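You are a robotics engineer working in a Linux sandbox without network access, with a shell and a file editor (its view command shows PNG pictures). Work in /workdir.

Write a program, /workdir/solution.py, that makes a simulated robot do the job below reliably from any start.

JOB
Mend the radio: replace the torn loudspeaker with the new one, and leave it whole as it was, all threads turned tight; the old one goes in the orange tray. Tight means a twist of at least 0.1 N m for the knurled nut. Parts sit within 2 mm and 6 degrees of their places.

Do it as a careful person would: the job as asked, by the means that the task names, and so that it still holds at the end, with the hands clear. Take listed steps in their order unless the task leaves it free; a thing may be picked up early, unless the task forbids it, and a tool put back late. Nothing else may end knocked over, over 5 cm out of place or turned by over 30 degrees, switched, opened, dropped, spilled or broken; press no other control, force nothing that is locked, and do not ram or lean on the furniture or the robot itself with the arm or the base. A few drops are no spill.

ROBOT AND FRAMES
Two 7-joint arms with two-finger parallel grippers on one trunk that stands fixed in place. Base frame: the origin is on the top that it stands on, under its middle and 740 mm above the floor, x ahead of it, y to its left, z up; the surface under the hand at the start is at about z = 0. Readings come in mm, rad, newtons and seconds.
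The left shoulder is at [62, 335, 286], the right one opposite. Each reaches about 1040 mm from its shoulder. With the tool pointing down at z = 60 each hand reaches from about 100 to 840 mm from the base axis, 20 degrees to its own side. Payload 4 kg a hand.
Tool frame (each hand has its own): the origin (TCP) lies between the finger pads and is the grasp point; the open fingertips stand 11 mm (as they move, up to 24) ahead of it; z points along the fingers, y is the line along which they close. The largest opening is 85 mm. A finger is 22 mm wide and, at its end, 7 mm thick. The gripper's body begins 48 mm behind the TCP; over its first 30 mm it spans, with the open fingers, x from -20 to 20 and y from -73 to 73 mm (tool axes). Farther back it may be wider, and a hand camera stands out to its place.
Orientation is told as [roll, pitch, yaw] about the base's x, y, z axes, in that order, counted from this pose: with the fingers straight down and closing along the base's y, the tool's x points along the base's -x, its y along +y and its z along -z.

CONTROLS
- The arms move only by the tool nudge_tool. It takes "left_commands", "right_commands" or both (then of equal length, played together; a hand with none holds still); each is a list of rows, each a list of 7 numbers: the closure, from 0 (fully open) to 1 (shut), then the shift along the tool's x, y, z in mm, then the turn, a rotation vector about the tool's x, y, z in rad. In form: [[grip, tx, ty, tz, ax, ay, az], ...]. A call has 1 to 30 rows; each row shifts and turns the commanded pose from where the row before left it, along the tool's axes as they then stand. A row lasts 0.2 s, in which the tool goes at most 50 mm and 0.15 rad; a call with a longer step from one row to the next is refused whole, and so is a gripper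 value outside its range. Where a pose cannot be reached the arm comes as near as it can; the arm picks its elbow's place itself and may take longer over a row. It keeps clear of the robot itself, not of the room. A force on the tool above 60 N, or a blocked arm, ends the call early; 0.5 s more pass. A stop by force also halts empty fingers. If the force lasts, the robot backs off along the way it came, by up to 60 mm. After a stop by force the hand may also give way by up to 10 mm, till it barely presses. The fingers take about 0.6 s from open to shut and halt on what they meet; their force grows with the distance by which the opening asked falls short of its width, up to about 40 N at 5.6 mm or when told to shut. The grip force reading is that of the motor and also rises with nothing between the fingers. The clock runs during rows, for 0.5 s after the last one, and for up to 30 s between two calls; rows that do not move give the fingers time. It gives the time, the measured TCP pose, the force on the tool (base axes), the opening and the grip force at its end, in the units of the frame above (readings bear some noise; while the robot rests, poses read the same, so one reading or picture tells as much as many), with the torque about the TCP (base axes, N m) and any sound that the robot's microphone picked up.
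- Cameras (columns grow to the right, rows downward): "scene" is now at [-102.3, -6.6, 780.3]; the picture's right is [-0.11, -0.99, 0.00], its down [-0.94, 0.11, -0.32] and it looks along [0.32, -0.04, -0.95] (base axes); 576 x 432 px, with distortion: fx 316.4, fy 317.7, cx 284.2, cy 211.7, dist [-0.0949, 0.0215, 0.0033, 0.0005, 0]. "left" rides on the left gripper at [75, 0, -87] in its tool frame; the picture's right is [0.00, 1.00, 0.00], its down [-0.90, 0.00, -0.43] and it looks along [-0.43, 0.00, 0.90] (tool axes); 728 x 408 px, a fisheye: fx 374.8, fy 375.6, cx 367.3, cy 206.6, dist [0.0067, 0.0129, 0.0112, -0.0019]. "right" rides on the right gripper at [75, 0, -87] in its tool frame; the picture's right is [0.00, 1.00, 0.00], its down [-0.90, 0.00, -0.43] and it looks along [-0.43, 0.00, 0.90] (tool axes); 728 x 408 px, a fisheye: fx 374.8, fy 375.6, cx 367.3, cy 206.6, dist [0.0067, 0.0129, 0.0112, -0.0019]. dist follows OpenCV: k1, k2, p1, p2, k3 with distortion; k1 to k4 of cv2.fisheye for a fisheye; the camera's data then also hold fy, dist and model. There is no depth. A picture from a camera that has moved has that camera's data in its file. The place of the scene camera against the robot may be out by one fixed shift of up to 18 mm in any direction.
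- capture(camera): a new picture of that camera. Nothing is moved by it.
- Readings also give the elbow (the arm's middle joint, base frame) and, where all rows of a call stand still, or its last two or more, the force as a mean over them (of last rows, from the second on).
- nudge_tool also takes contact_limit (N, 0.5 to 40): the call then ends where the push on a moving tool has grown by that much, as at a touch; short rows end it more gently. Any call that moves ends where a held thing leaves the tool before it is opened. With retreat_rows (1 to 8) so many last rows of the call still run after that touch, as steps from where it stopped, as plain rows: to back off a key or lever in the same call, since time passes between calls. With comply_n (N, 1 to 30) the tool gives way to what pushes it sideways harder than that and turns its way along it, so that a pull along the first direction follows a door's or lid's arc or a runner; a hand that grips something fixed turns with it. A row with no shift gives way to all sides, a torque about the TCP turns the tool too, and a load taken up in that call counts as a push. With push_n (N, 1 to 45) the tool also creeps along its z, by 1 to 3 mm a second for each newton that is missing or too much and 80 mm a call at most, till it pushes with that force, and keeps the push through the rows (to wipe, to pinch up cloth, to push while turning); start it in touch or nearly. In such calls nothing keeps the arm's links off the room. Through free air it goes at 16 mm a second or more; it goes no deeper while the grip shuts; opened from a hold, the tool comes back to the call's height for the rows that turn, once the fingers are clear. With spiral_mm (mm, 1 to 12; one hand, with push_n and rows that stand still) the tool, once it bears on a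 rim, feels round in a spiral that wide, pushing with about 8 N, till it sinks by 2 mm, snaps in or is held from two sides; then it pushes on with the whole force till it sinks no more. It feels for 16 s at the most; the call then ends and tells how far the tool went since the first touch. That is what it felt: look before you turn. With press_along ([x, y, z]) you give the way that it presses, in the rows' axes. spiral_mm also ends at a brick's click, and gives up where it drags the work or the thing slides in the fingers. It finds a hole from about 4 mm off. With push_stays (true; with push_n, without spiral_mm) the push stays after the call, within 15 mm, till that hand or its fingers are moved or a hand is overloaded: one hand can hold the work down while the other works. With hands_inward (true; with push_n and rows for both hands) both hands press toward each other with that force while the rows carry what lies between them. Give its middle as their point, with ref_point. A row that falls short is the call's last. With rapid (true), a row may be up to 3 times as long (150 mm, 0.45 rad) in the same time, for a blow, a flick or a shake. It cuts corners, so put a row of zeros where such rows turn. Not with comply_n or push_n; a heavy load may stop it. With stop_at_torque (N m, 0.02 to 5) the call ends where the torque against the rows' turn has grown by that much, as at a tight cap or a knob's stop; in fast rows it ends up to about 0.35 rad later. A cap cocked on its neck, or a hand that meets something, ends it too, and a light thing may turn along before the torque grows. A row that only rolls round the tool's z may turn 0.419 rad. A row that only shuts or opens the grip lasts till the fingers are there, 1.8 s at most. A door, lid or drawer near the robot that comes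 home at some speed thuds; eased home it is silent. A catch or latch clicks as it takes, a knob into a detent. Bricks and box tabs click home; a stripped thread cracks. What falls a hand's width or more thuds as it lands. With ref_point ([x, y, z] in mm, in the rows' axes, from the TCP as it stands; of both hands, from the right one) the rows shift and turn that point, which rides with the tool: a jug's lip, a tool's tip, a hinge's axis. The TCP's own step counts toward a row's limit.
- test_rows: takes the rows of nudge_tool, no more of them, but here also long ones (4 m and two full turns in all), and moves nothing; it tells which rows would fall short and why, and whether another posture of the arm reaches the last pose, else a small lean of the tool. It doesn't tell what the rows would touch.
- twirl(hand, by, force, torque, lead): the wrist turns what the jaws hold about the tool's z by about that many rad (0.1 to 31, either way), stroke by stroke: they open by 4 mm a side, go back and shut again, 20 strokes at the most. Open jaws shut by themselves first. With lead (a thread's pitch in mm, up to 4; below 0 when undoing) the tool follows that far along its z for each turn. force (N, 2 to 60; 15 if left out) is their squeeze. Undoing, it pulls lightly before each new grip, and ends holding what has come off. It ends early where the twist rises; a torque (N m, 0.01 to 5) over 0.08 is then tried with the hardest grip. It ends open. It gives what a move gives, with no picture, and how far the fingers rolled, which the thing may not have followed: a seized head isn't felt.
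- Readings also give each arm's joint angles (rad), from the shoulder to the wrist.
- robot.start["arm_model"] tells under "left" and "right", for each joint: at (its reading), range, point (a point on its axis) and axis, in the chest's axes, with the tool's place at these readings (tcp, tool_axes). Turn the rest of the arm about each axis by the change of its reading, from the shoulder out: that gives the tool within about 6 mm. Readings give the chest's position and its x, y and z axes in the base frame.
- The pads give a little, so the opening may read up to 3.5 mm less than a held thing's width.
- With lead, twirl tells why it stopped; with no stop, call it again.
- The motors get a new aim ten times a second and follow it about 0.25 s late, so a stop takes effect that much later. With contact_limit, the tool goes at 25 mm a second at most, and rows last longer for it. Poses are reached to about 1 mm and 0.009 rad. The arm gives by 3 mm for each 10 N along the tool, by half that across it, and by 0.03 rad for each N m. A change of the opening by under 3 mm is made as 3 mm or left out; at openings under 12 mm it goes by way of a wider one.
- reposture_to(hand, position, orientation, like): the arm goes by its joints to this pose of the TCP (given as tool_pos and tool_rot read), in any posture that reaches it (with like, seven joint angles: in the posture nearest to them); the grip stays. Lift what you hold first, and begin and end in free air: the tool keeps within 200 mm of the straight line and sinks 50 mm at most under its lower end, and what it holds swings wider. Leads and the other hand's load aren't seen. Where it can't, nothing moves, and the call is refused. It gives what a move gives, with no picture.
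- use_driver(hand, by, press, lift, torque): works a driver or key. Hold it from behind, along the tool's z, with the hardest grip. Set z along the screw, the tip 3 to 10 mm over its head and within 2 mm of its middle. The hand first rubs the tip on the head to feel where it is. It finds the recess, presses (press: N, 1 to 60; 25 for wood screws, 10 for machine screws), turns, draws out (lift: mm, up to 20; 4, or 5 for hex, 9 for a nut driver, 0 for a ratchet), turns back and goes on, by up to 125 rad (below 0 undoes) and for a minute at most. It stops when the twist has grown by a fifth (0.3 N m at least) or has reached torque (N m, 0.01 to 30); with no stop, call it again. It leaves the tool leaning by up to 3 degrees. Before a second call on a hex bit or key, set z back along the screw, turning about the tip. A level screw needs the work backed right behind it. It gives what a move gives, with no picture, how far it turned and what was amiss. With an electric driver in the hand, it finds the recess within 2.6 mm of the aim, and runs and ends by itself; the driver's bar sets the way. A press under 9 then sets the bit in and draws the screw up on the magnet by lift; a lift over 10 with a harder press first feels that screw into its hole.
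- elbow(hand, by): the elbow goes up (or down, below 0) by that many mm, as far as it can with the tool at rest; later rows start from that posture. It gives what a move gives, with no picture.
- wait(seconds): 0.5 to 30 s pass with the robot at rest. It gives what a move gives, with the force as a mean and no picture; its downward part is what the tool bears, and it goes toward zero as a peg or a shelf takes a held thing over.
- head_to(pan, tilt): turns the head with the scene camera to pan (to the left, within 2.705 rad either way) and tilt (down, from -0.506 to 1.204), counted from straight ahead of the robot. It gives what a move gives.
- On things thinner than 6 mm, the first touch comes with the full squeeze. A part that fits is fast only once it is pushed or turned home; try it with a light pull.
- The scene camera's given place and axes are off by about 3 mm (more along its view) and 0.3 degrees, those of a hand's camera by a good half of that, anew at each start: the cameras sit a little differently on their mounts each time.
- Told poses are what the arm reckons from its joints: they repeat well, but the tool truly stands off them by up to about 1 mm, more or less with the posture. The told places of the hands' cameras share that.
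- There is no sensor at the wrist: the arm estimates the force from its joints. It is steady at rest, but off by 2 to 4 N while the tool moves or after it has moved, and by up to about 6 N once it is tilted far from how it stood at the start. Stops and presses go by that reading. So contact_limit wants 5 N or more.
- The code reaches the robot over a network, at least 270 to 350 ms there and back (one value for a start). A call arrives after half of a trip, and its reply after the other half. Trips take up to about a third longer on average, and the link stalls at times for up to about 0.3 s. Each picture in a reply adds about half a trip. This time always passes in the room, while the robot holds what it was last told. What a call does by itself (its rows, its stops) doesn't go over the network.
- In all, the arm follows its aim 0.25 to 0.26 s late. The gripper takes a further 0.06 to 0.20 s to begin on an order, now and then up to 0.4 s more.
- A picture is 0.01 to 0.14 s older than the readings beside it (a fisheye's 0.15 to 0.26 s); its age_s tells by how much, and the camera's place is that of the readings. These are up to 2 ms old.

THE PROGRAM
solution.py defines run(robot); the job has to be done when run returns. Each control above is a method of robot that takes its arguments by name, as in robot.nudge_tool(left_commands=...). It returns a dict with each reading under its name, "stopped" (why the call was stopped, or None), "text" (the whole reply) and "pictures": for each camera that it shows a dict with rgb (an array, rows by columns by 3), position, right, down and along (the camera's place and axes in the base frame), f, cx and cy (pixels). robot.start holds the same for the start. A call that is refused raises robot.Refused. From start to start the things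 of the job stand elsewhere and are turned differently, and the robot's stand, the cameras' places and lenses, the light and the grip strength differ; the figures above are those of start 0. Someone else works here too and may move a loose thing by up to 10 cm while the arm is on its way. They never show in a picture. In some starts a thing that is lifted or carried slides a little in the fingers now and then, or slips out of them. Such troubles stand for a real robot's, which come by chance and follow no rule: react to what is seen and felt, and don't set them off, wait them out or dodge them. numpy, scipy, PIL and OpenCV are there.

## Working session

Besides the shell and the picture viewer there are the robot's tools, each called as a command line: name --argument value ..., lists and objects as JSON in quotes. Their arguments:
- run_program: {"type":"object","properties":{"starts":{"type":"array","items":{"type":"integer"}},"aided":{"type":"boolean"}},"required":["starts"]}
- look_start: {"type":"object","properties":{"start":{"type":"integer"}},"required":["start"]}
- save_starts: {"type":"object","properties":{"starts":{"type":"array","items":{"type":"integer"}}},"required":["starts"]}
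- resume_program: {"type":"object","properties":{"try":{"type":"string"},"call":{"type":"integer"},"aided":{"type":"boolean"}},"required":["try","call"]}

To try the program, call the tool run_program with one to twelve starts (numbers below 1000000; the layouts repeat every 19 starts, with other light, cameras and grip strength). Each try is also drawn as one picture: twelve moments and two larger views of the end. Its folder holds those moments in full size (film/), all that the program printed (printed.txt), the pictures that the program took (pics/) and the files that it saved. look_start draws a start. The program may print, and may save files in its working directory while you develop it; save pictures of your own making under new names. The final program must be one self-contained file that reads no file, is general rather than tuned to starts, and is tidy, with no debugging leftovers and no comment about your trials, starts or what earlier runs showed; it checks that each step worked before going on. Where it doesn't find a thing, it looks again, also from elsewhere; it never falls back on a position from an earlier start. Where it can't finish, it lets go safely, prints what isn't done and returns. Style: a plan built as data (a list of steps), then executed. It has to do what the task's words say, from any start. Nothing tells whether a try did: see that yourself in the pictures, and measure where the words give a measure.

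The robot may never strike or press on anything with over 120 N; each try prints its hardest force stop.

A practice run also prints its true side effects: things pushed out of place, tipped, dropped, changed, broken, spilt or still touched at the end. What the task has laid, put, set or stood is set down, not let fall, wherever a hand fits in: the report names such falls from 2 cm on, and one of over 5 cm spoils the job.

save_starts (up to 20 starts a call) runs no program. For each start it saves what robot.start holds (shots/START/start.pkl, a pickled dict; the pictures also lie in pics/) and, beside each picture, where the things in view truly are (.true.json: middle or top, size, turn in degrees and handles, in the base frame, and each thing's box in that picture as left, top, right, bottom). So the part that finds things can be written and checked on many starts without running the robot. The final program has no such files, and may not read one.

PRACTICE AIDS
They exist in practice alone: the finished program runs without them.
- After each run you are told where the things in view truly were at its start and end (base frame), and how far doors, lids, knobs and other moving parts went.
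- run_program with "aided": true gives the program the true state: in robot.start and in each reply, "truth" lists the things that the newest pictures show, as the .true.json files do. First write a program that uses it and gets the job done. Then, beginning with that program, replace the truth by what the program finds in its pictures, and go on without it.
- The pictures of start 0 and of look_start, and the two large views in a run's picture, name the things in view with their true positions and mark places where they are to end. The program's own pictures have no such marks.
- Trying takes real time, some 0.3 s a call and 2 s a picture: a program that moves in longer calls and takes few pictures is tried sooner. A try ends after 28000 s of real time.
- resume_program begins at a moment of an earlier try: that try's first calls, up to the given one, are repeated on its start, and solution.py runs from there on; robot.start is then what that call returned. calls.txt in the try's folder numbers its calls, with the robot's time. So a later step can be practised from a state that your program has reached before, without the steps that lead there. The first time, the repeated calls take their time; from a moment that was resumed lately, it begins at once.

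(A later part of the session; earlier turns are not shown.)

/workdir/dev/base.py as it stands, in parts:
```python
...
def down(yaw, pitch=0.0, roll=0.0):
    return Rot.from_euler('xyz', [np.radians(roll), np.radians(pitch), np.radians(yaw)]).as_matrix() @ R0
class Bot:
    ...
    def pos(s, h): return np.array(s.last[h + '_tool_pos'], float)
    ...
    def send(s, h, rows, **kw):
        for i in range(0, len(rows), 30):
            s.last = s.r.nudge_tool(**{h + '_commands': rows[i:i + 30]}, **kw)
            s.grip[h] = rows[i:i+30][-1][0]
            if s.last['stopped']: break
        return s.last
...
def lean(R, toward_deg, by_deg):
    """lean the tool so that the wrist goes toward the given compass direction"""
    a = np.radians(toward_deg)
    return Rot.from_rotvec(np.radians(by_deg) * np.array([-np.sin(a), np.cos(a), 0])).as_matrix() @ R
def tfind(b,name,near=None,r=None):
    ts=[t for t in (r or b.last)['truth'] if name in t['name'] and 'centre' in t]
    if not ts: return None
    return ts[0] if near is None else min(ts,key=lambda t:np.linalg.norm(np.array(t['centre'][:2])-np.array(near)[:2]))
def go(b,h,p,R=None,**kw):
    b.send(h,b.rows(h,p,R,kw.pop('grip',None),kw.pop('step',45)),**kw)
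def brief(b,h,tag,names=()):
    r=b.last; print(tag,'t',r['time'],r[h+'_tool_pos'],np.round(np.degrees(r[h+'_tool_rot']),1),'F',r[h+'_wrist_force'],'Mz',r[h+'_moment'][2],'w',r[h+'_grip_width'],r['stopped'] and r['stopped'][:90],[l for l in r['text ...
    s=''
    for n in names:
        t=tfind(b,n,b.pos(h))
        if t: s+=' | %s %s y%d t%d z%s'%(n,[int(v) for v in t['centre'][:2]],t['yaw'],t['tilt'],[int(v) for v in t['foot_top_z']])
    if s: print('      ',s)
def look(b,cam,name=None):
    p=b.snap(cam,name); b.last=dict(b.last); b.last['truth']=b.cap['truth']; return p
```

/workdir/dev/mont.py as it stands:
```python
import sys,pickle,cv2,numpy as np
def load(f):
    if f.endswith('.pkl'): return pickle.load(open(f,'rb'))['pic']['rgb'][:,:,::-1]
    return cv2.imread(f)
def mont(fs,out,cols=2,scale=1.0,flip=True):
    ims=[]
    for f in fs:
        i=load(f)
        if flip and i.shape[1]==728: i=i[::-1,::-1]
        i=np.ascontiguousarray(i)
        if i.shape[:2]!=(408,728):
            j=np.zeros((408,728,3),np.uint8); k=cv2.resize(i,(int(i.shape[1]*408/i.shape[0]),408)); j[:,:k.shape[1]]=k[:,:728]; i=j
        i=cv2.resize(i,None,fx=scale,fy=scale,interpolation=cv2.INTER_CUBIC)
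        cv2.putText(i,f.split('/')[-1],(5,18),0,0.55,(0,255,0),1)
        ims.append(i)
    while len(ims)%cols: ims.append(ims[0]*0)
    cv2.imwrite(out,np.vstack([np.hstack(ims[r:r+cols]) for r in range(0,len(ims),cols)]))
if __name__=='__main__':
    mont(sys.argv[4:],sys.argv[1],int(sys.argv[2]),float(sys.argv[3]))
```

resume_program --try "017_start0" --call 282 --aided true

```text
start 0: the program ran to its end; ended at 686 s after 35 calls; force stops 0; side effects: none; picture: runs/018_start0/film.png
truly, at the start (base frame, mm): radio case middle [195.0, -25.0, 29.0], turned -87.0 degrees; new loudspeaker middle [163.0, 142.0, 12.0], turned -171.0 degrees; speaker grille middle [195.0, -25.0, 34.0], turned -87.0 degrees; radio front panel middle [195.0, -25.0, 29.0], turned -87.0 degrees; knurled nut middle [191.0, 45.0, 40.0], turned -87.0 degrees; radio knob middle [191.0, 45.0, 56.0], turned -87.0 degrees; knurled nut middle [198.0, -95.0, 40.0], turned -87.0 degrees; radio knob middle [198.0, -95.0, 56.0], turned -87.0 degrees; orange tray top [80.0, -190.0, 4.0], turned -90.0 degrees; leaflet middle [351.0, 28.0, 133.0], turned -87.0 degrees; orange tray middle [80.0, -190.0, 13.0], turned -90.0 degrees
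truly, at the end (base frame, mm): radio case middle [127.0, 2.0, 29.0], turned -136.0 degrees; clamp ring middle [96.0, 121.0, 2.0], turned -83.0 degrees; speaker grille middle [127.0, 2.0, 33.0], turned -135.0 degrees; radio front panel middle [126.0, 2.0, 29.0], turned -136.0 degrees; knurled nut middle [177.0, 51.0, 40.0], turned -82.0 degrees; radio knob middle [121.0, 54.0, 8.0], turned -146.0 degrees; knurled nut middle [171.0, -150.0, 4.0], turned 47.0 degrees; torn loudspeaker middle [133.0, 203.0, 17.0], turned -75.0 degrees; orange tray top [80.0, -190.0, 4.0], turned -90.0 degrees; leaflet middle [351.0, 28.0, 133.0], turned -87.0 degrees; orange tray middle [80.0, -190.0, 13.0], turned -90.0 degrees
 yaw -112.3 Fz 19.2 Mz 0.18 w 19.6 rel 124.0 36.0 case -91.0 []
more 644.2 [187.0, 47.9, 59.8] yaw -116.8 Fz 21.2 Mz 0.21 w 19.6 rel 122.0 36.0 case -93.0 []
more 645.8 [186.8, 48.0, 59.8] yaw -121.7 Fz 21.5 Mz 0.24 w 19.6 rel 120.0 36.0 case -96.0 []
more 647.4 [186.5, 47.6, 59.8] yaw -125.9 Fz 19.6 Mz 0.2 w 19.6 rel 118.0 36.0 case -99.0 []
more 649.1 [187.0, 47.7, 59.8] yaw -130.8 Fz 20.1 Mz 0.25 w 19.6 rel 114.0 36.0 case -100.0 []
more 650.7 [187.2, 47.5, 59.9] yaw -135.3 Fz 19.5 Mz 0.19 w 19.6 rel 111.0 36.0 case -101.0 []
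more 652.4 [187.2, 48.3, 59.9] yaw -139.7 Fz 19.8 Mz 0.2 w 19.6 rel 108.0 36.0 case -103.0 []
more 654.0 [187.0, 48.2, 59.9] yaw -144.3 Fz 19.8 Mz 0.29 w 19.6 rel 107.0 36.0 case -106.0 []
more 655.7 [186.9, 48.0, 59.9] yaw -149.0 Fz 21.1 Mz 0.44 w 19.6 rel 104.0 36.0 case -108.0 []
more 657.3 [186.7, 48.3, 59.9] yaw -153.5 Fz 20.2 Mz 0.33 w 19.6 rel 103.0 36.0 case -111.0 []
more 659.0 [186.9, 48.5, 59.9] yaw -158.1 Fz 19.8 Mz 0.29 w 19.6 rel 101.0 36.0 case -114.0 []
more 660.6 [186.9, 48.8, 59.9] yaw -162.4 Fz 19.9 Mz 0.26 w 19.6 rel 99.0 36.0 case -116.0 []
more 662.2 [186.9, 48.8, 60.1] yaw -167.3 Fz 20.7 Mz 0.26 w 19.6 rel 97.0 36.0 case -119.0 []
more 663.9 [187.1, 49.2, 60.0] yaw -171.9 Fz 20.2 Mz 0.29 w 19.6 rel 96.0 36.0 case -123.0 []
more 665.5 [187.1, 48.9, 60.1] yaw -176.4 Fz 20.8 Mz 0.26 w 19.6 rel 93.0 36.0 case -125.0 []
more 667.2 [186.8, 48.7, 60.0] yaw 179.1 Fz 20.3 Mz 0.25 w 19.6 rel 91.0 36.0 case -127.0 []
more 668.8 [186.7, 48.6, 60.1] yaw 174.5 Fz 18.5 Mz 0.26 w 19.6 rel 89.0 36.0 case -130.0 []
more 670.5 [186.6, 48.7, 60.0] yaw 169.7 Fz 20.7 Mz 0.24 w 19.6 rel 88.0 36.0 case -133.0 []
more 672.1 [186.6, 48.7, 60.0] yaw 165.5 Fz 20.1 Mz 0.27 w 19.6 rel 85.0 36.0 case -135.0 []
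more 673.8 [186.3, 48.0, 60.1] yaw 160.8 Fz 20.6 Mz 0.37 w 19.6 rel 81.0 36.0 case -135.0 []
more 675.4 [186.2, 47.1, 59.8] yaw 156.3 Fz 19.7 Mz 0.35 w 19.6 rel 76.0 36.0 case -135.0 []
more 677.0 [185.7, 46.5, 60.0] yaw 151.9 Fz 21.7 Mz 0.33 w 19.6 rel 73.0 36.0 case -136.0 []
more 678.7 [185.8, 45.8, 59.9] yaw 147.3 Fz 20.5 Mz 0.33 w 19.6 rel 68.0 36.0 case -136.0 []
more 680.3 [185.1, 45.0, 59.9] yaw 142.5 Fz 19.4 Mz 0.35 w 19.6 rel 64.0 36.0 case -136.0 []
more 682.0 [184.7, 44.6, 59.9] yaw 138.1 Fz 18.7 Mz 0.44 w 19.6 rel 59.0 36.0 case -136.0 []
more 683.6 [184.4, 44.0, 59.7] yaw 133.3 Fz 21.2 Mz 0.5 w 19.6 rel 54.0 36.0 case -136.0 []
open 685.9 [184.3, 43.4, 59.8] yaw 133.3 Fz -0.7 Mz 0.13 w 28.4 rel 54.0 36.0 case -136.0 []
```

```bash
cd /workdir; head -20 runs/018_start0/printed.txt | cut -c1-200
```

```text
shut 632.6 [184.1, 46.5, 60.0] yaw -32.7 Fz 17.7 Mz 0.06 w 19.6 rel 190.0 36.0 case -75.0 []
pre 634.3 [188.6, 47.7, 60.0] yaw -89.5 Fz 15.9 Mz 0.12 w 19.6 rel 140.0 36.0 case -83.0 []
more 635.9 [189.1, 47.7, 60.0] yaw -94.4 Fz 17.2 Mz 0.11 w 19.6 rel 135.0 36.0 case -83.0 []
more 637.5 [188.7, 47.5, 59.9] yaw -98.8 Fz 20.5 Mz 0.13 w 19.6 rel 132.0 36.0 case -85.0 []
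more 639.2 [188.8, 47.5, 59.9] yaw -103.3 Fz 20.0 Mz 0.19 w 19.6 rel 128.0 36.0 case -86.0 []
more 640.9 [188.2, 47.5, 59.9] yaw -108.1 Fz 20.3 Mz 0.15 w 19.6 rel 125.0 36.0 case -88.0 []
more 642.5 [187.3, 47.8, 59.8] yaw -112.3 Fz 19.2 Mz 0.18 w 19.6 rel 124.0 36.0 case -91.0 []
more 644.2 [187.0, 47.9, 59.8] yaw -116.8 Fz 21.2 Mz 0.21 w 19.6 rel 122.0 36.0 case -93.0 []
more 645.8 [186.8, 48.0, 59.8] yaw -121.7 Fz 21.5 Mz 0.24 w 19.6 rel 120.0 36.0 case -96.0 []
more 647.4 [186.5, 47.6, 59.8] yaw -125.9 Fz 19.6 Mz 0.2 w 19.6 rel 118.0 36.0 case -99.0 []
more 649.1 [187.0, 47.7, 59.8] yaw -130.8 Fz 20.1 Mz 0.25 w 19.6 rel 114.0 36.0 case -100.0 []
more 650.7 [187.2, 47.5, 59.9] yaw -135.3 Fz 19.5 Mz 0.19 w 19.6 rel 111.0 36.0 case -101.0 []
more 652.4 [187.2, 48.3, 59.9] yaw -139.7 Fz 19.8 Mz 0.2 w 19.6 rel 108.0 36.0 case -103.0 []
more 654.0 [187.0, 48.2, 59.9] yaw -144.3 Fz 19.8 Mz 0.29 w 19.6 rel 107.0 36.0 case -106.0 []
more 655.7 [186.9, 48.0, 59.9] yaw -149.0 Fz 21.1 Mz 0.44 w 19.6 rel 104.0 36.0 case -108.0 []
more 657.3 [186.7, 48.3, 59.9] yaw -153.5 Fz 20.2 Mz 0.33 w 19.6 rel 103.0 36.0 case -111.0 []
more 659.0 [186.9, 48.5, 59.9] yaw -158.1 Fz 19.8 Mz 0.29 w 19.6 rel 101.0 36.0 case -114.0 []
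more 660.6 [186.9, 48.8, 59.9] yaw -162.4 Fz 19.9 Mz 0.26 w 19.6 rel 99.0 36.0 case -116.0 []
more 662.2 [186.9, 48.8, 60.1] yaw -167.3 Fz 20.7 Mz 0.26 w 19.6 rel 97.0 36.0 case -119.0 []
more 663.9 [187.1, 49.2, 60.0] yaw -171.9 Fz 20.2 Mz 0.29 w 19.6 rel 96.0 36.0 case -123.0 []
```

```bash
cd /workdir; cat > dev/e16.py <<'E'
def txt(r): return [l for l in r['text'].split('\n') if not l.startswith(('left', 'right', 'time', 'chest', 'head', 'pictures'))]
def line(b,h,tag):
    n=tfind(b,'nut',b.pos(h)); c=tfind(b,'case'); r=b.last
    print(tag,r['time'],r[h+'_tool_pos'][2],'yaw %.1f'%np.degrees(r[h+'_tool_rot'][2]),'Fz',r[h+'_wrist_force'][2],r['right_wrist_force'][2],'Mz',r[h+'_moment'][2],'w',r[h+'_grip_width'],'rel',(n['yaw']-c['yaw'])%360,'case',c['yaw'],txt(r))
def run(robot):
    b = Bot(robot); b.grip={'left':1-36/85,'right':1-28/85}
    h='right'; o=1-28/85
    b.send(h,[[o,0,0,-25,0,0,0]]*2); brief(b,h,'up')
    Rh=lean(down(-250),-90,5)
    go(b,h,[186,-70,105],down(-170),grip=1); go(b,h,[186,-70,70],Rh); go(b,h,[186,-70,52],step=2,contact_limit=6); brief(b,h,'touch')
    b.send(h,[[1,0,0,4,0,0,0]]); brief(b,h,'press')
    h='left'
    go(b,h,[200,150,250],down(230),grip=o); go(b,h,[185,46,105],down(275)); look(b,h,'e0'); c=tfind(b,'nut',[185,46])['centre']
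    go(b,h,[c[0],c[1],62.5]); brief(b,h,'at',['nut','case'])
    b.send(h,[[1,0,0,0,0,0,0]]+[[1,0,0,0,0,0,0.25]]*4+[[o,0,0,0,0,0,0]]+[[o,0,0,0,0,0,-0.25]]*4); line(b,h,'pre')
    for j in range(3):
        b.send(h,[[1,0,0,0,0,0,0]]); line(b,h,'shut')
        for k in range(10):
            b.send(h,[[1,0,0,0,0,0,0.075]]*2+[[1,0,0,0,0,0,0]]*2); line(b,h,'more')
        b.send(h,[[o,0,0,0,0,0,0]]+[[o,0,0,0,0,0,0]]*2); line(b,h,'open')
        b.send(h,[[o,0,0,0,0,0,-0.3]]*5)
E
cat dev/base.py dev/e16.py > solution.py
```

```text
(no output)
```

resume_program --try "017_start0" --call 282 --aided true

```text
start 0: the program ran to its end; ended at 716 s after 49 calls; force stops 0; side effects: pr panel is still touched; picture: runs/019_start0/film.png
truly, at the start (base frame, mm): radio case middle [195.0, -25.0, 29.0], turned -87.0 degrees; new loudspeaker middle [163.0, 142.0, 12.0], turned -171.0 degrees; speaker grille middle [195.0, -25.0, 34.0], turned -87.0 degrees; radio front panel middle [195.0, -25.0, 29.0], turned -87.0 degrees; knurled nut middle [191.0, 45.0, 40.0], turned -87.0 degrees; radio knob middle [191.0, 45.0, 56.0], turned -87.0 degrees; knurled nut middle [198.0, -95.0, 40.0], turned -87.0 degrees; radio knob middle [198.0, -95.0, 56.0], turned -87.0 degrees; orange tray top [80.0, -190.0, 4.0], turned -90.0 degrees; leaflet middle [351.0, 28.0, 133.0], turned -87.0 degrees; orange tray middle [80.0, -190.0, 13.0], turned -90.0 degrees
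truly, at the end (base frame, mm): radio case middle [188.0, -24.0, 29.0], turned -90.0 degrees; clamp ring middle [96.0, 121.0, 2.0], turned -83.0 degrees; speaker grille middle [188.0, -24.0, 33.0], turned -90.0 degrees; radio front panel middle [188.0, -24.0, 29.0], turned -90.0 degrees; knurled nut middle [188.0, 46.0, 40.0], turned -101.0 degrees; radio knob middle [125.0, 49.0, 8.0], turned -152.0 degrees; knurled nut middle [171.0, -150.0, 4.0], turned 47.0 degrees; radio knob middle [128.0, -55.0, 8.0], turned -15.0 degrees; torn loudspeaker middle [133.0, 203.0, 17.0], turned -75.0 degrees; orange tray top [80.0, -190.0, 4.0], turned -90.0 degrees; leaflet middle [351.0, 28.0, 133.0], turned -87.0 degrees; orange tray middle [80.0, -190.0, 13.0], turned -90.0 degrees
9.0 []
more 656.8 62.8 yaw -119.3 Fz -0.6 13.1 Mz -0.06 w 18.7 rel 103.0 case -89.0 []
more 658.4 62.7 yaw -127.9 Fz -0.2 13.0 Mz -0.02 w 18.7 rel 95.0 case -89.0 []
more 660.1 62.7 yaw -136.5 Fz 0.4 13.0 Mz -0.06 w 18.7 rel 87.0 case -89.0 []
more 661.7 62.7 yaw -145.0 Fz -1.1 13.0 Mz 0.01 w 18.7 rel 79.0 case -89.0 []
more 663.4 62.7 yaw -153.7 Fz -0.7 13.0 Mz -0.06 w 18.7 rel 70.0 case -89.0 []
more 665.0 62.7 yaw -162.3 Fz 0.9 12.9 Mz 0.09 w 18.7 rel 62.0 case -89.0 []
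more 666.7 62.6 yaw -170.7 Fz -1.1 12.8 Mz 0.04 w 18.7 rel 54.0 case -89.0 []
open 668.3 62.7 yaw -171.2 Fz -1.2 12.8 Mz -0.08 w 27.9 rel 54.0 case -89.0 []
shut 672.1 62.8 yaw -85.0 Fz -0.1 12.8 Mz 0.04 w 19.1 rel 54.0 case -89.0 []
more 673.7 62.8 yaw -93.5 Fz -0.1 12.7 Mz 0.03 w 19.1 rel 46.0 case -89.0 []
more 675.4 62.8 yaw -102.1 Fz 0.5 12.7 Mz 0.12 w 19.1 rel 37.0 case -89.0 []
more 677.0 62.8 yaw -110.7 Fz 1.7 12.7 Mz 0.13 w 19.1 rel 28.0 case -89.0 []
more 678.6 62.7 yaw -119.1 Fz -0.9 12.7 Mz -0.01 w 19.1 rel 20.0 case -89.0 []
more 680.3 62.7 yaw -127.9 Fz 0.2 12.6 Mz 0.26 w 19.1 rel 11.0 case -89.0 []
more 682.0 62.7 yaw -136.3 Fz -0.3 12.6 Mz 0.18 w 19.6 rel 6.0 case -89.0 []
more 683.6 62.7 yaw -145.0 Fz 0.6 12.5 Mz 0.1 w 20.0 rel 6.0 case -90.0 []
more 685.3 62.6 yaw -153.5 Fz 0.5 12.5 Mz 0.05 w 20.5 rel 5.0 case -90.0 []
more 686.9 62.6 yaw -162.4 Fz -2.2 12.5 Mz -0.06 w 20.0 rel 5.0 case -90.0 []
more 688.6 62.6 yaw -171.4 Fz -0.6 12.5 Mz -0.06 w 19.1 rel 5.0 case -90.0 []
open 690.2 62.6 yaw -171.1 Fz -1.2 12.5 Mz 0.07 w 27.9 rel 5.0 case -90.0 []
shut 693.7 62.4 yaw -85.2 Fz -1.6 12.5 Mz 0.02 w 18.7 rel 4.0 case -89.0 []
more 695.4 62.4 yaw -93.5 Fz 0.6 12.5 Mz 0.02 w 19.1 rel 359.0 case -89.0 []
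more 697.0 62.3 yaw -102.1 Fz 0.8 12.5 Mz 0.17 w 19.6 rel 354.0 case -89.0 []
more 698.6 62.0 yaw -110.6 Fz -0.4 12.6 Mz 0.22 w 20.0 rel 353.0 case -89.0 []
more 700.3 62.0 yaw -119.2 Fz -1.3 12.5 Mz 0.1 w 20.5 rel 352.0 case -89.0 []
more 702.0 61.9 yaw -127.9 Fz 0.4 12.5 Mz 0.09 w 20.0 rel 352.0 case -89.0 []
more 703.6 61.9 yaw -136.8 Fz -0.3 12.5 Mz -0.08 w 19.6 rel 352.0 case -89.0 []
more 705.2 61.9 yaw -145.0 Fz -1.2 12.5 Mz 0.08 w 19.1 rel 351.0 case -89.0 []
more 706.9 61.9 yaw -153.5 Fz -1.2 12.5 Mz 0.14 w 19.6 rel 350.0 case -90.0 []
more 708.5 61.8 yaw -162.2 Fz 1.3 12.4 Mz 0.29 w 20.5 rel 349.0 case -90.0 []
more 710.9 61.7 yaw -171.0 Fz 0.5 12.5 Mz 0.09 w 20.5 rel 349.0 case -90.0 []
open 713.4 62.4 yaw -171.0 Fz -0.6 12.6 Mz -0.01 w 27.9 rel 349.0 case -90.0 []
```

```bash
cd /workdir; head -22 runs/019_start0/printed.txt | cut -c1-200
```

```text
up t 628.4 [184.2, 44.2, 99.2] [   0.     0.7 -122.4] F [-1.2, -0.5, -0.9] Mz -0.06 w 27.9 None []
touch t 635.8 [185.5, -69.8, 60.6] [ -1.7  -4.5 110.3] F [-0.4, 0.2, 0.6] Mz 0.1 w 0.0 stopped in row 7 (right hand): the force on the tool changed by as much as was asked; the  []
press t 636.8 [185.5, -69.7, 60.2] [ -1.7  -4.5 110.3] F [-1.2, -0.6, 11.4] Mz 0.1 w 0.0 None []
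at t 644.5 [185.1, 44.5, 62.6] [ -0.1   0.1 -85.1] F [-0.9, 0.8, -0.6] Mz 0.0 w 27.5 None []
        | nut [185, 46] y102 t0 z[36, 44] | case [186, -24] y-89 t0 z[0, 58]
pre 648.1 62.7 yaw -85.0 Fz -0.1 11.7 Mz 0.0 w 28.4 rel 131.0 case -89.0 []
shut 650.1 62.7 yaw -85.2 Fz 0.2 13.2 Mz 0.0 w 19.6 rel 131.0 case -89.0 []
more 651.8 62.8 yaw -93.7 Fz -2.1 13.2 Mz 0.01 w 19.1 rel 127.0 case -89.0 []
more 653.5 62.8 yaw -102.1 Fz 0.8 13.1 Mz 0.05 w 19.1 rel 120.0 case -89.0 []
more 655.1 62.8 yaw -110.6 Fz -1.7 13.1 Mz 0.14 w 19.1 rel 111.0 case -89.0 []
more 656.8 62.8 yaw -119.3 Fz -0.6 13.1 Mz -0.06 w 18.7 rel 103.0 case -89.0 []
more 658.4 62.7 yaw -127.9 Fz -0.2 13.0 Mz -0.02 w 18.7 rel 95.0 case -89.0 []
more 660.1 62.7 yaw -136.5 Fz 0.4 13.0 Mz -0.06 w 18.7 rel 87.0 case -89.0 []
more 661.7 62.7 yaw -145.0 Fz -1.1 13.0 Mz 0.01 w 18.7 rel 79.0 case -89.0 []
more 663.4 62.7 yaw -153.7 Fz -0.7 13.0 Mz -0.06 w 18.7 rel 70.0 case -89.0 []
more 665.0 62.7 yaw -162.3 Fz 0.9 12.9 Mz 0.09 w 18.7 rel 62.0 case -89.0 []
more 666.7 62.6 yaw -170.7 Fz -1.1 12.8 Mz 0.04 w 18.7 rel 54.0 case -89.0 []
open 668.3 62.7 yaw -171.2 Fz -1.2 12.8 Mz -0.08 w 27.9 rel 54.0 case -89.0 []
shut 672.1 62.8 yaw -85.0 Fz -0.1 12.8 Mz 0.04 w 19.1 rel 54.0 case -89.0 []
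more 673.7 62.8 yaw -93.5 Fz -0.1 12.7 Mz 0.03 w 19.1 rel 46.0 case -89.0 []
more 675.4 62.8 yaw -102.1 Fz 0.5 12.7 Mz 0.12 w 19.1 rel 37.0 case -89.0 []
more 677.0 62.8 yaw -110.7 Fz 1.7 12.7 Mz 0.13 w 19.1 rel 28.0 case -89.0 []
```

```bash
mkdir -p /workdir/src; cd /workdir; cat > src/a_kin.py <<'E'
import math
from dataclasses import dataclass, replace

import cv2
import numpy as np
from scipy.optimize import least_squares
from scipy.spatial.transform import Rotation

HANDS = ("left", "right")
DOWN = np.diag([-1.0, 1.0, -1.0])


class Trouble(Exception):
    """A step could not be done."""


# ---------------------------------------------------------------- geometry
# A pose is [x, y, z, yaw, lean_x, lean_y]: the tool points down, is turned by yaw and is then
# leant, the wrist going toward (lean_x, lean_y) by the length of that vector in rad.

def wrap(angle, period=2 * math.pi):
    return (angle + period / 2) % period - period / 2


def heading(angle):
    return np.array([math.cos(angle), math.sin(angle)])


def turn_z(angle):
    c, s = math.cos(angle), math.sin(angle)
    return np.array([[c, -s, 0.0], [s, c, 0.0], [0.0, 0.0, 1.0]])


def pose_of(xy, z, yaw, lean=(0.0, 0.0)):
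    return np.array([xy[0], xy[1], z, yaw, lean[0], lean[1]], float)


def at_height(pose, z):
    return pose_of(pose, z, pose[3], pose[4:])


def axes_of(poses):
    """Tool axes (as columns) of one pose or of several."""
    poses = np.asarray(poses, float)
    zero = np.zeros_like(poses[..., 0])
    lean = Rotation.from_rotvec(np.stack([-poses[..., 5], poses[..., 4], zero], -1))
    yaw = Rotation.from_rotvec(np.stack([zero, zero, poses[..., 3]], -1))
    return (lean * yaw).as_matrix() @ DOWN


def pose_from(position, axes):
    back = -axes[:, 2]
    flat = math.hypot(back[0], back[1])
    lean = back[:2] * math.atan2(flat, back[2]) / max(flat, 1e-9)
    upright = Rotation.from_rotvec([lean[1], -lean[0], 0.0]).as_matrix() @ axes @ DOWN
    return pose_of(position, position[2], math.atan2(upright[1, 0], upright[0, 0]), lean)


def between(a, b, step, turn):
    """Poses along the straight way from a (left out) to b."""
    d = b - a
    n = max(np.linalg.norm(d[:3]) / step, (abs(d[3]) + np.linalg.norm(d[4:])) / turn)
    n = max(1, math.ceil(n - 1e-9))
    return a + d * (np.arange(1, n + 1) / n)[:, None]


def tip_depth(width):
    """How far the fingertips stand ahead of the TCP at this opening."""
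    return math.sqrt(57.0 ** 2 - (width / 2 - 6.0) ** 2) - 32.8


class Arm:
    """Kinematics of one arm, which spreads a motion over its joints by least squares."""

    def __init__(self, model, chest):
        self.home = np.array(model["at"], float)
        self.limits = np.array(model["range"], float)
        self.points = np.array(model["point"], float) + chest
        self.axes = np.array(model["axis"], float)
        self.axes /= np.linalg.norm(self.axes, axis=1)[:, None]
        self.tcp = np.array(model["tcp"], float) + chest
        self.tool = np.array(model["tool_axes"], float).T
        self.skew = np.array([np.cross(np.eye(3), axis) for axis in self.axes])
        self.skew2 = self.skew @ self.skew
        self.shoulder = np.array([*self.points[0, :2], self.points[1, 2]])

    def forward(self, joints):
        """Joint points, joint axes, TCP and tool axes."""
        d = (joints - self.home)[:, None, None]
        turns = np.eye(3) + np.sin(d) * self.skew + (1 - np.cos(d)) * self.skew2
        chain = np.empty((8, 3, 3))
        chain[0] = np.eye(3)
        for i in range(7):
            chain[i + 1] = chain[i] @ turns[i]
        links = np.diff(np.vstack([self.points, self.tcp]), axis=0)
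        points = self.points[0] + np.cumsum(np.einsum("nij,nj->ni", chain[1:], links), 0)
        axes = np.einsum("nij,nj->ni", chain[:7], self.axes)
        return np.vstack([self.points[0], points[:6]]), axes, points[6], chain[7] @ self.tool

    def follow(self, joints, poses):
        """Joint angles and joint points along the poses; None where a joint nears its limit."""
        states, frames = [], []
        points, axes, tcp, tool = self.forward(joints)
        for pose, aim in zip(poses, axes_of(poses)):
            for _ in range(2):
                e = aim @ tool.T
                error = np.r_[(pose[:3] - tcp) / 1000,
                              (e[2, 1] - e[1, 2]) / 2, (e[0, 2] - e[2, 0]) / 2, (e[1, 0] - e[0, 1]) / 2]
                arms = (tcp - points) / 1000
                swing = axes[:, [1, 2, 0]] * arms[:, [2, 0, 1]] - axes[:, [2, 0, 1]] * arms[:, [1, 2, 0]]
                jacobian = np.hstack([swing, axes])
                joints = joints + jacobian @ np.linalg.solve(jacobian.T @ jacobian + 1e-6 * np.eye(6), error)
                points, axes, tcp, tool = self.forward(joints)
            room = np.minimum(joints - self.limits[:, 0], self.limits[:, 1] - joints)
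            if np.any(room < JOINT_ROOM) or np.linalg.norm(pose[:3] - tcp) > 3:
                return None
            states.append(joints)
            frames.append(points)
        return np.array(states), np.array(frames)


JOINT_ROOM = np.array([0.25, 0.2, 0.25, 0.05, 0.25, 0.15, 0.25])
E
cat > dev/p1.py <<'E'
import pickle
np.set_printoptions(precision=2, suppress=True, linewidth=160)
def meas(r,h): return pose_from(np.array(r[h+'_tool_pos']),Rotation.from_euler('xyz',r[h+'_tool_rot']).as_matrix()@DOWN)
def rows_of(a,ps,grip):
    P=np.vstack([a,ps]); A=axes_of(P)
    return [[grip,*map(float,A[i].T@(P[i+1,:3]-P[i,:3])),*map(float,Rotation.from_matrix(A[i].T@A[i+1]).as_rotvec())] for i in range(len(ps))]
def run(robot):
    r=robot.start; arms={h:Arm(r['arm_model'][h],np.array(r['chest position'])) for h in HANDS}
    S={'r':r}; yaw={h:0.0 for h in HANDS}
    def cur(h):
        p=meas(S['r'],h); p[3]=yaw[h]+wrap(p[3]-yaw[h]); return p
    def mv(h,goal,grip=0.0):
        a=cur(h); ps=between(a,goal,45,0.14)
        f=arms[h].follow(np.array(S['r'][h+'_joint angles']),ps)
        if f is None: print('no way',h,goal); return
        rows=rows_of(a,ps,grip)
        for i in range(0,len(rows),30): S['r']=robot.nudge_tool(**{h+'_commands':rows[i:i+30]})
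        yaw[h]=goal[3]; print(h,S['r']['time'],cur(h),'qerr',np.abs(f[0][-1]-S['r'][h+'_joint angles']).max().round(3),S['r']['stopped'])
    def snap(c,n):
        k=robot.capture(camera=c); pickle.dump({'pic':k['pictures'][c],'read':{x:v for x,v in S['r'].items() if x!='pictures'},'truth':k.get('truth')},open(n+'.pkl','wb'))
    D=math.radians
    for h,s in (('left',1),('right',-1)):
        mv(h,at_height(cur(h),345)); mv(h,pose_of((300,s*300),345,s*D(120)))
    snap('scene','s0')
    mv('right',pose_of((230,-130),340,D(-210),D(45)*heading(D(-30)))); snap('right','m0')
    mv('right',pose_of((230,-130),420,D(-210),D(65)*heading(D(-30)))); snap('right','m1')
    mv('right',pose_of((250,0),345,D(-180),D(45)*heading(0))); snap('right','m2')
    mv('right',pose_of((250,0),345,D(-120)))
    mv('right',pose_of((300,60),400,D(-90)-math.pi,D(20)*heading(D(-90))))
    mv('right',pose_of((300,120),400,D(-265),D(60)*heading(D(-90)))); snap('right','h0')
    mv('left',pose_of((300,300),345,D(30)),1.0); snap('right','h1')
    mv('left',pose_of((300,300),345,D(90)),0.72); snap('right','h2')
    mv('right',pose_of((230,-30),345,D(-130)))
    snap('right','o0')
    rng=np.random.default_rng(int(abs(r['left_tool_pos'][1])))
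    log=[]; h='right'; a=cur(h); q=np.array(S['r'][h+'_joint angles'])
    while len(log)<150:
        if len(log)%2: xy=heading(rng.uniform(-1.6,1.9))*rng.uniform(75,150)
        else: xy=np.array([60,330])+heading(rng.uniform(-2.2,0.3))*rng.uniform(85,170)
        g=pose_of(xy,rng.uniform(25,90),rng.uniform(D(-290),D(20)),heading(rng.uniform(0,6.3))*rng.choice([0,0,0.25]))
        w=rng.choice([25,55,70]); ps=np.vstack([between(a,at_height(g,200),60,0.3),between(at_height(g,200),g,30,1)])
        if len(ps)>30: continue
        f=arms[h].follow(q,ps)
        if f is None: continue
        t=robot.test_rows(right_commands=rows_of(a,ps,float(1-w/85)))['text']
        log.append((ps,w,t))
    pickle.dump({'log':log,'read':{x:v for x,v in S['r'].items() if x!='pictures'},'model':r['arm_model']},open('probe.pkl','wb'))
    print(sum('every row' in l[2] for l in log),'ok of',len(log))
E
cat src/a_kin.py dev/p1.py > solution.py
```

```text
(no output)
```

run_program --starts '[0,16]' --aided true

```text
start 0: the program ran to its end; ended at 96 s after 170 calls; force stops 1, the hardest at 60 N; side effects: none; picture: runs/020_start0/film.png
truly, at the start (base frame, mm): radio case middle [195.0, -25.0, 29.0], turned -87.0 degrees; new loudspeaker middle [163.0, 142.0, 12.0], turned -171.0 degrees; speaker grille middle [195.0, -25.0, 34.0], turned -87.0 degrees; radio front panel middle [195.0, -25.0, 29.0], turned -87.0 degrees; knurled nut middle [191.0, 45.0, 40.0], turned -87.0 degrees; radio knob middle [191.0, 45.0, 56.0], turned -87.0 degrees; knurled nut middle [198.0, -95.0, 40.0], turned -87.0 degrees; radio knob middle [198.0, -95.0, 56.0], turned -87.0 degrees; orange tray top [80.0, -190.0, 4.0], turned -90.0 degrees; leaflet middle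 [351.0, 28.0, 133.0], turned -87.0 degrees; orange tray middle [80.0, -190.0, 13.0], turned -90.0 degrees
truly, at the end (base frame, mm): radio case middle [195.0, -25.0, 29.0], turned -87.0 degrees; new loudspeaker middle [163.0, 142.0, 12.0], turned -171.0 degrees; speaker grille middle [195.0, -25.0, 34.0], turned -87.0 degrees; radio front panel middle [195.0, -25.0, 29.0], turned -87.0 degrees; radio knob middle [191.0, 45.0, 56.0], turned -87.0 degrees; knurled nut middle [198.0, -95.0, 40.0], turned -87.0 degrees; radio knob middle [198.0, -95.0, 56.0], turned -87.0 degrees; orange tray top [80.0, -190.0, 4.0], turned -90.0 degrees; leaflet middle [351.0, 28.0, 133.0], turned -87.0 degrees; orange tray middle [80.0, -190.0, 13.0], turned -90.0 degrees
left 0.9 [374.6  31.7 344.7   0.   -0.    0. ] qerr 0.002 None
left 4.8 [299.8 299.7 345.1   2.1  -0.    0. ] qerr 0.011 None
right 6.2 [ 319.3 -199.1  345.5   -0.    -0.    -0. ] qerr 0.008 None
right 10.1 [ 300.  -299.8  345.2   -2.1    0.    -0. ] qerr 0.043 None
right 14.9 [ 228.8  -129.3   339.5    -3.66    0.68   -0.38] qerr 0.037 None
no way right [ 230.   -130.    420.     -3.67    0.98   -0.57]
right 18.3 [238.8  -14.4  349.2   -3.18   0.76  -0.03] qerr 0.088 stopped in row 7 (right hand): the force on the tool passed its limit at 60 N (the readings are from after the stop); the commanded pose is now the measured one
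right 22.5 [251.   -0.2 345.4  -2.1   0.    0. ] qerr 0.022 None
right 27.7 [300.3   59.7  401.1   -4.71   0.    -0.35] qerr 0.027 None
right 29.9 [300.1  120.6  399.4   -4.62  -0.01  -1.05] qerr 0.014 None
left 33.7 [300.2  299.8  345.     0.52  -0.    -0.  ] qerr 0.008 None
left 36.7 [299.8  299.4  344.6    1.57   0.     0.  ] qerr 0.006 None
right 43.1 [230.1  -30.3  345.3   -2.27   0.01  -0.  ] qerr 0.09 None
78 ok of 150

start 16: the program ran to its end; ended at 100 s after 171 calls; force stops 0; side effects: none; picture: runs/020_start16/film.png
truly, at the start (base frame, mm): radio case middle [178.0, -55.0, 29.0], turned 64.0 degrees; new loudspeaker middle [28.0, -117.0, 12.0], turned 51.0 degrees; speaker grille middle [178.0, -55.0, 34.0], turned 64.0 degrees; radio front panel middle [178.0, -55.0, 29.0], turned 64.0 degrees; knurled nut middle [148.0, -118.0, 40.0], turned 64.0 degrees; radio knob middle [148.0, -118.0, 56.0], turned 64.0 degrees; knurled nut middle [209.0, 8.0, 40.0], turned 64.0 degrees; radio knob middle [209.0, 8.0, 56.0], turned 64.0 degrees; orange tray top [98.0, 127.0, 4.0], turned -68.0 degrees
truly, at the end (base frame, mm): radio case middle [178.0, -55.0, 29.0], turned 64.0 degrees; new loudspeaker middle [28.0, -117.0, 12.0], turned 51.0 degrees; speaker grille middle [178.0, -55.0, 34.0], turned 64.0 degrees; radio front panel middle [178.0, -55.0, 29.0], turned 64.0 degrees; knurled nut middle [148.0, -118.0, 40.0], turned 64.0 degrees; radio knob middle [148.0, -118.0, 56.0], turned 64.0 degrees; knurled nut middle [209.0, 8.0, 40.0], turned 64.0 degrees; radio knob middle [209.0, 8.0, 56.0], turned 64.0 degrees; orange tray top [98.0, 127.0, 4.0], turned -68.0 degrees; orange tray middle [98.0, 127.0,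 13.0], turned -68.0 degrees
left 0.9 [437.3 141.8 345.5  -0.   -0.    0. ] qerr 0.003 None
left 4.8 [299.9 299.8 344.9   2.1   0.   -0. ] qerr 0.006 None
right 6.1 [ 447.3 -307.1  345.1    0.    -0.    -0. ] qerr 0.004 None
right 9.9 [ 300.4 -300.1  345.    -2.1   -0.    -0. ] qerr 0.005 None
right 14.7 [ 228.9  -130.5   339.5    -3.66    0.69   -0.38] qerr 0.031 None
right 16.7 [ 230.5  -130.6   420.4    -3.67    0.98   -0.57] qerr 0.011 None
right 19.9 [248.9    0.5  344.9   -3.14   0.79   0.  ] qerr 0.003 None
right 24.2 [250.5   -0.7  344.8   -2.09  -0.    -0.  ] qerr 0.012 None
right 29.4 [299.    60.2  400.8   -4.72   0.    -0.35] qerr 0.026 None
right 31.7 [300.6  120.   399.4   -4.62   0.01  -1.05] qerr 0.33 None
left 35.5 [300.   299.6  344.8    0.52  -0.    -0.01] qerr 0.023 None
left 38.6 [299.9  299.9  345.     1.57   0.     0.01] qerr 0.018 None
right 45.0 [229.   -29.5  345.3   -2.27  -0.    -0.  ] qerr 0.017 None
72 ok of 150
```

```bash
cd /workdir; ls -l --time-style=full-iso runs/02[01]*/{s0.pkl,probe.pkl,film.png}
```

```text
-rw-r--r-- 1 agent agent 1069881 1970-01-01 00:00:00.000000000 +0000 runs/020_start0/film.png
-rw-r--r-- 1 agent agent  113744 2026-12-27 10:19:46.717476941 +0000 runs/020_start0/probe.pkl
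-rw-r--r-- 1 agent agent  751818 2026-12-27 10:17:15.168436895 +0000 runs/020_start0/s0.pkl
-rw-r--r-- 1 agent agent 1121822 1970-01-01 00:00:00.000000000 +0000 runs/020_start16/film.png
-rw-r--r-- 1 agent agent  115298 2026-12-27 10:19:53.418407414 +0000 runs/020_start16/probe.pkl
-rw-r--r-- 1 agent agent  751566 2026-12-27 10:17:15.488405292 +0000 runs/020_start16/s0.pkl
```

```bash
cd /workdir; python dev/mont.py /tmp/m1.png 2 1.0 runs/020_start16/{s0,m0,m1,m2,h0,h1,h2,o0}.pkl
```

```text
(no output)
```

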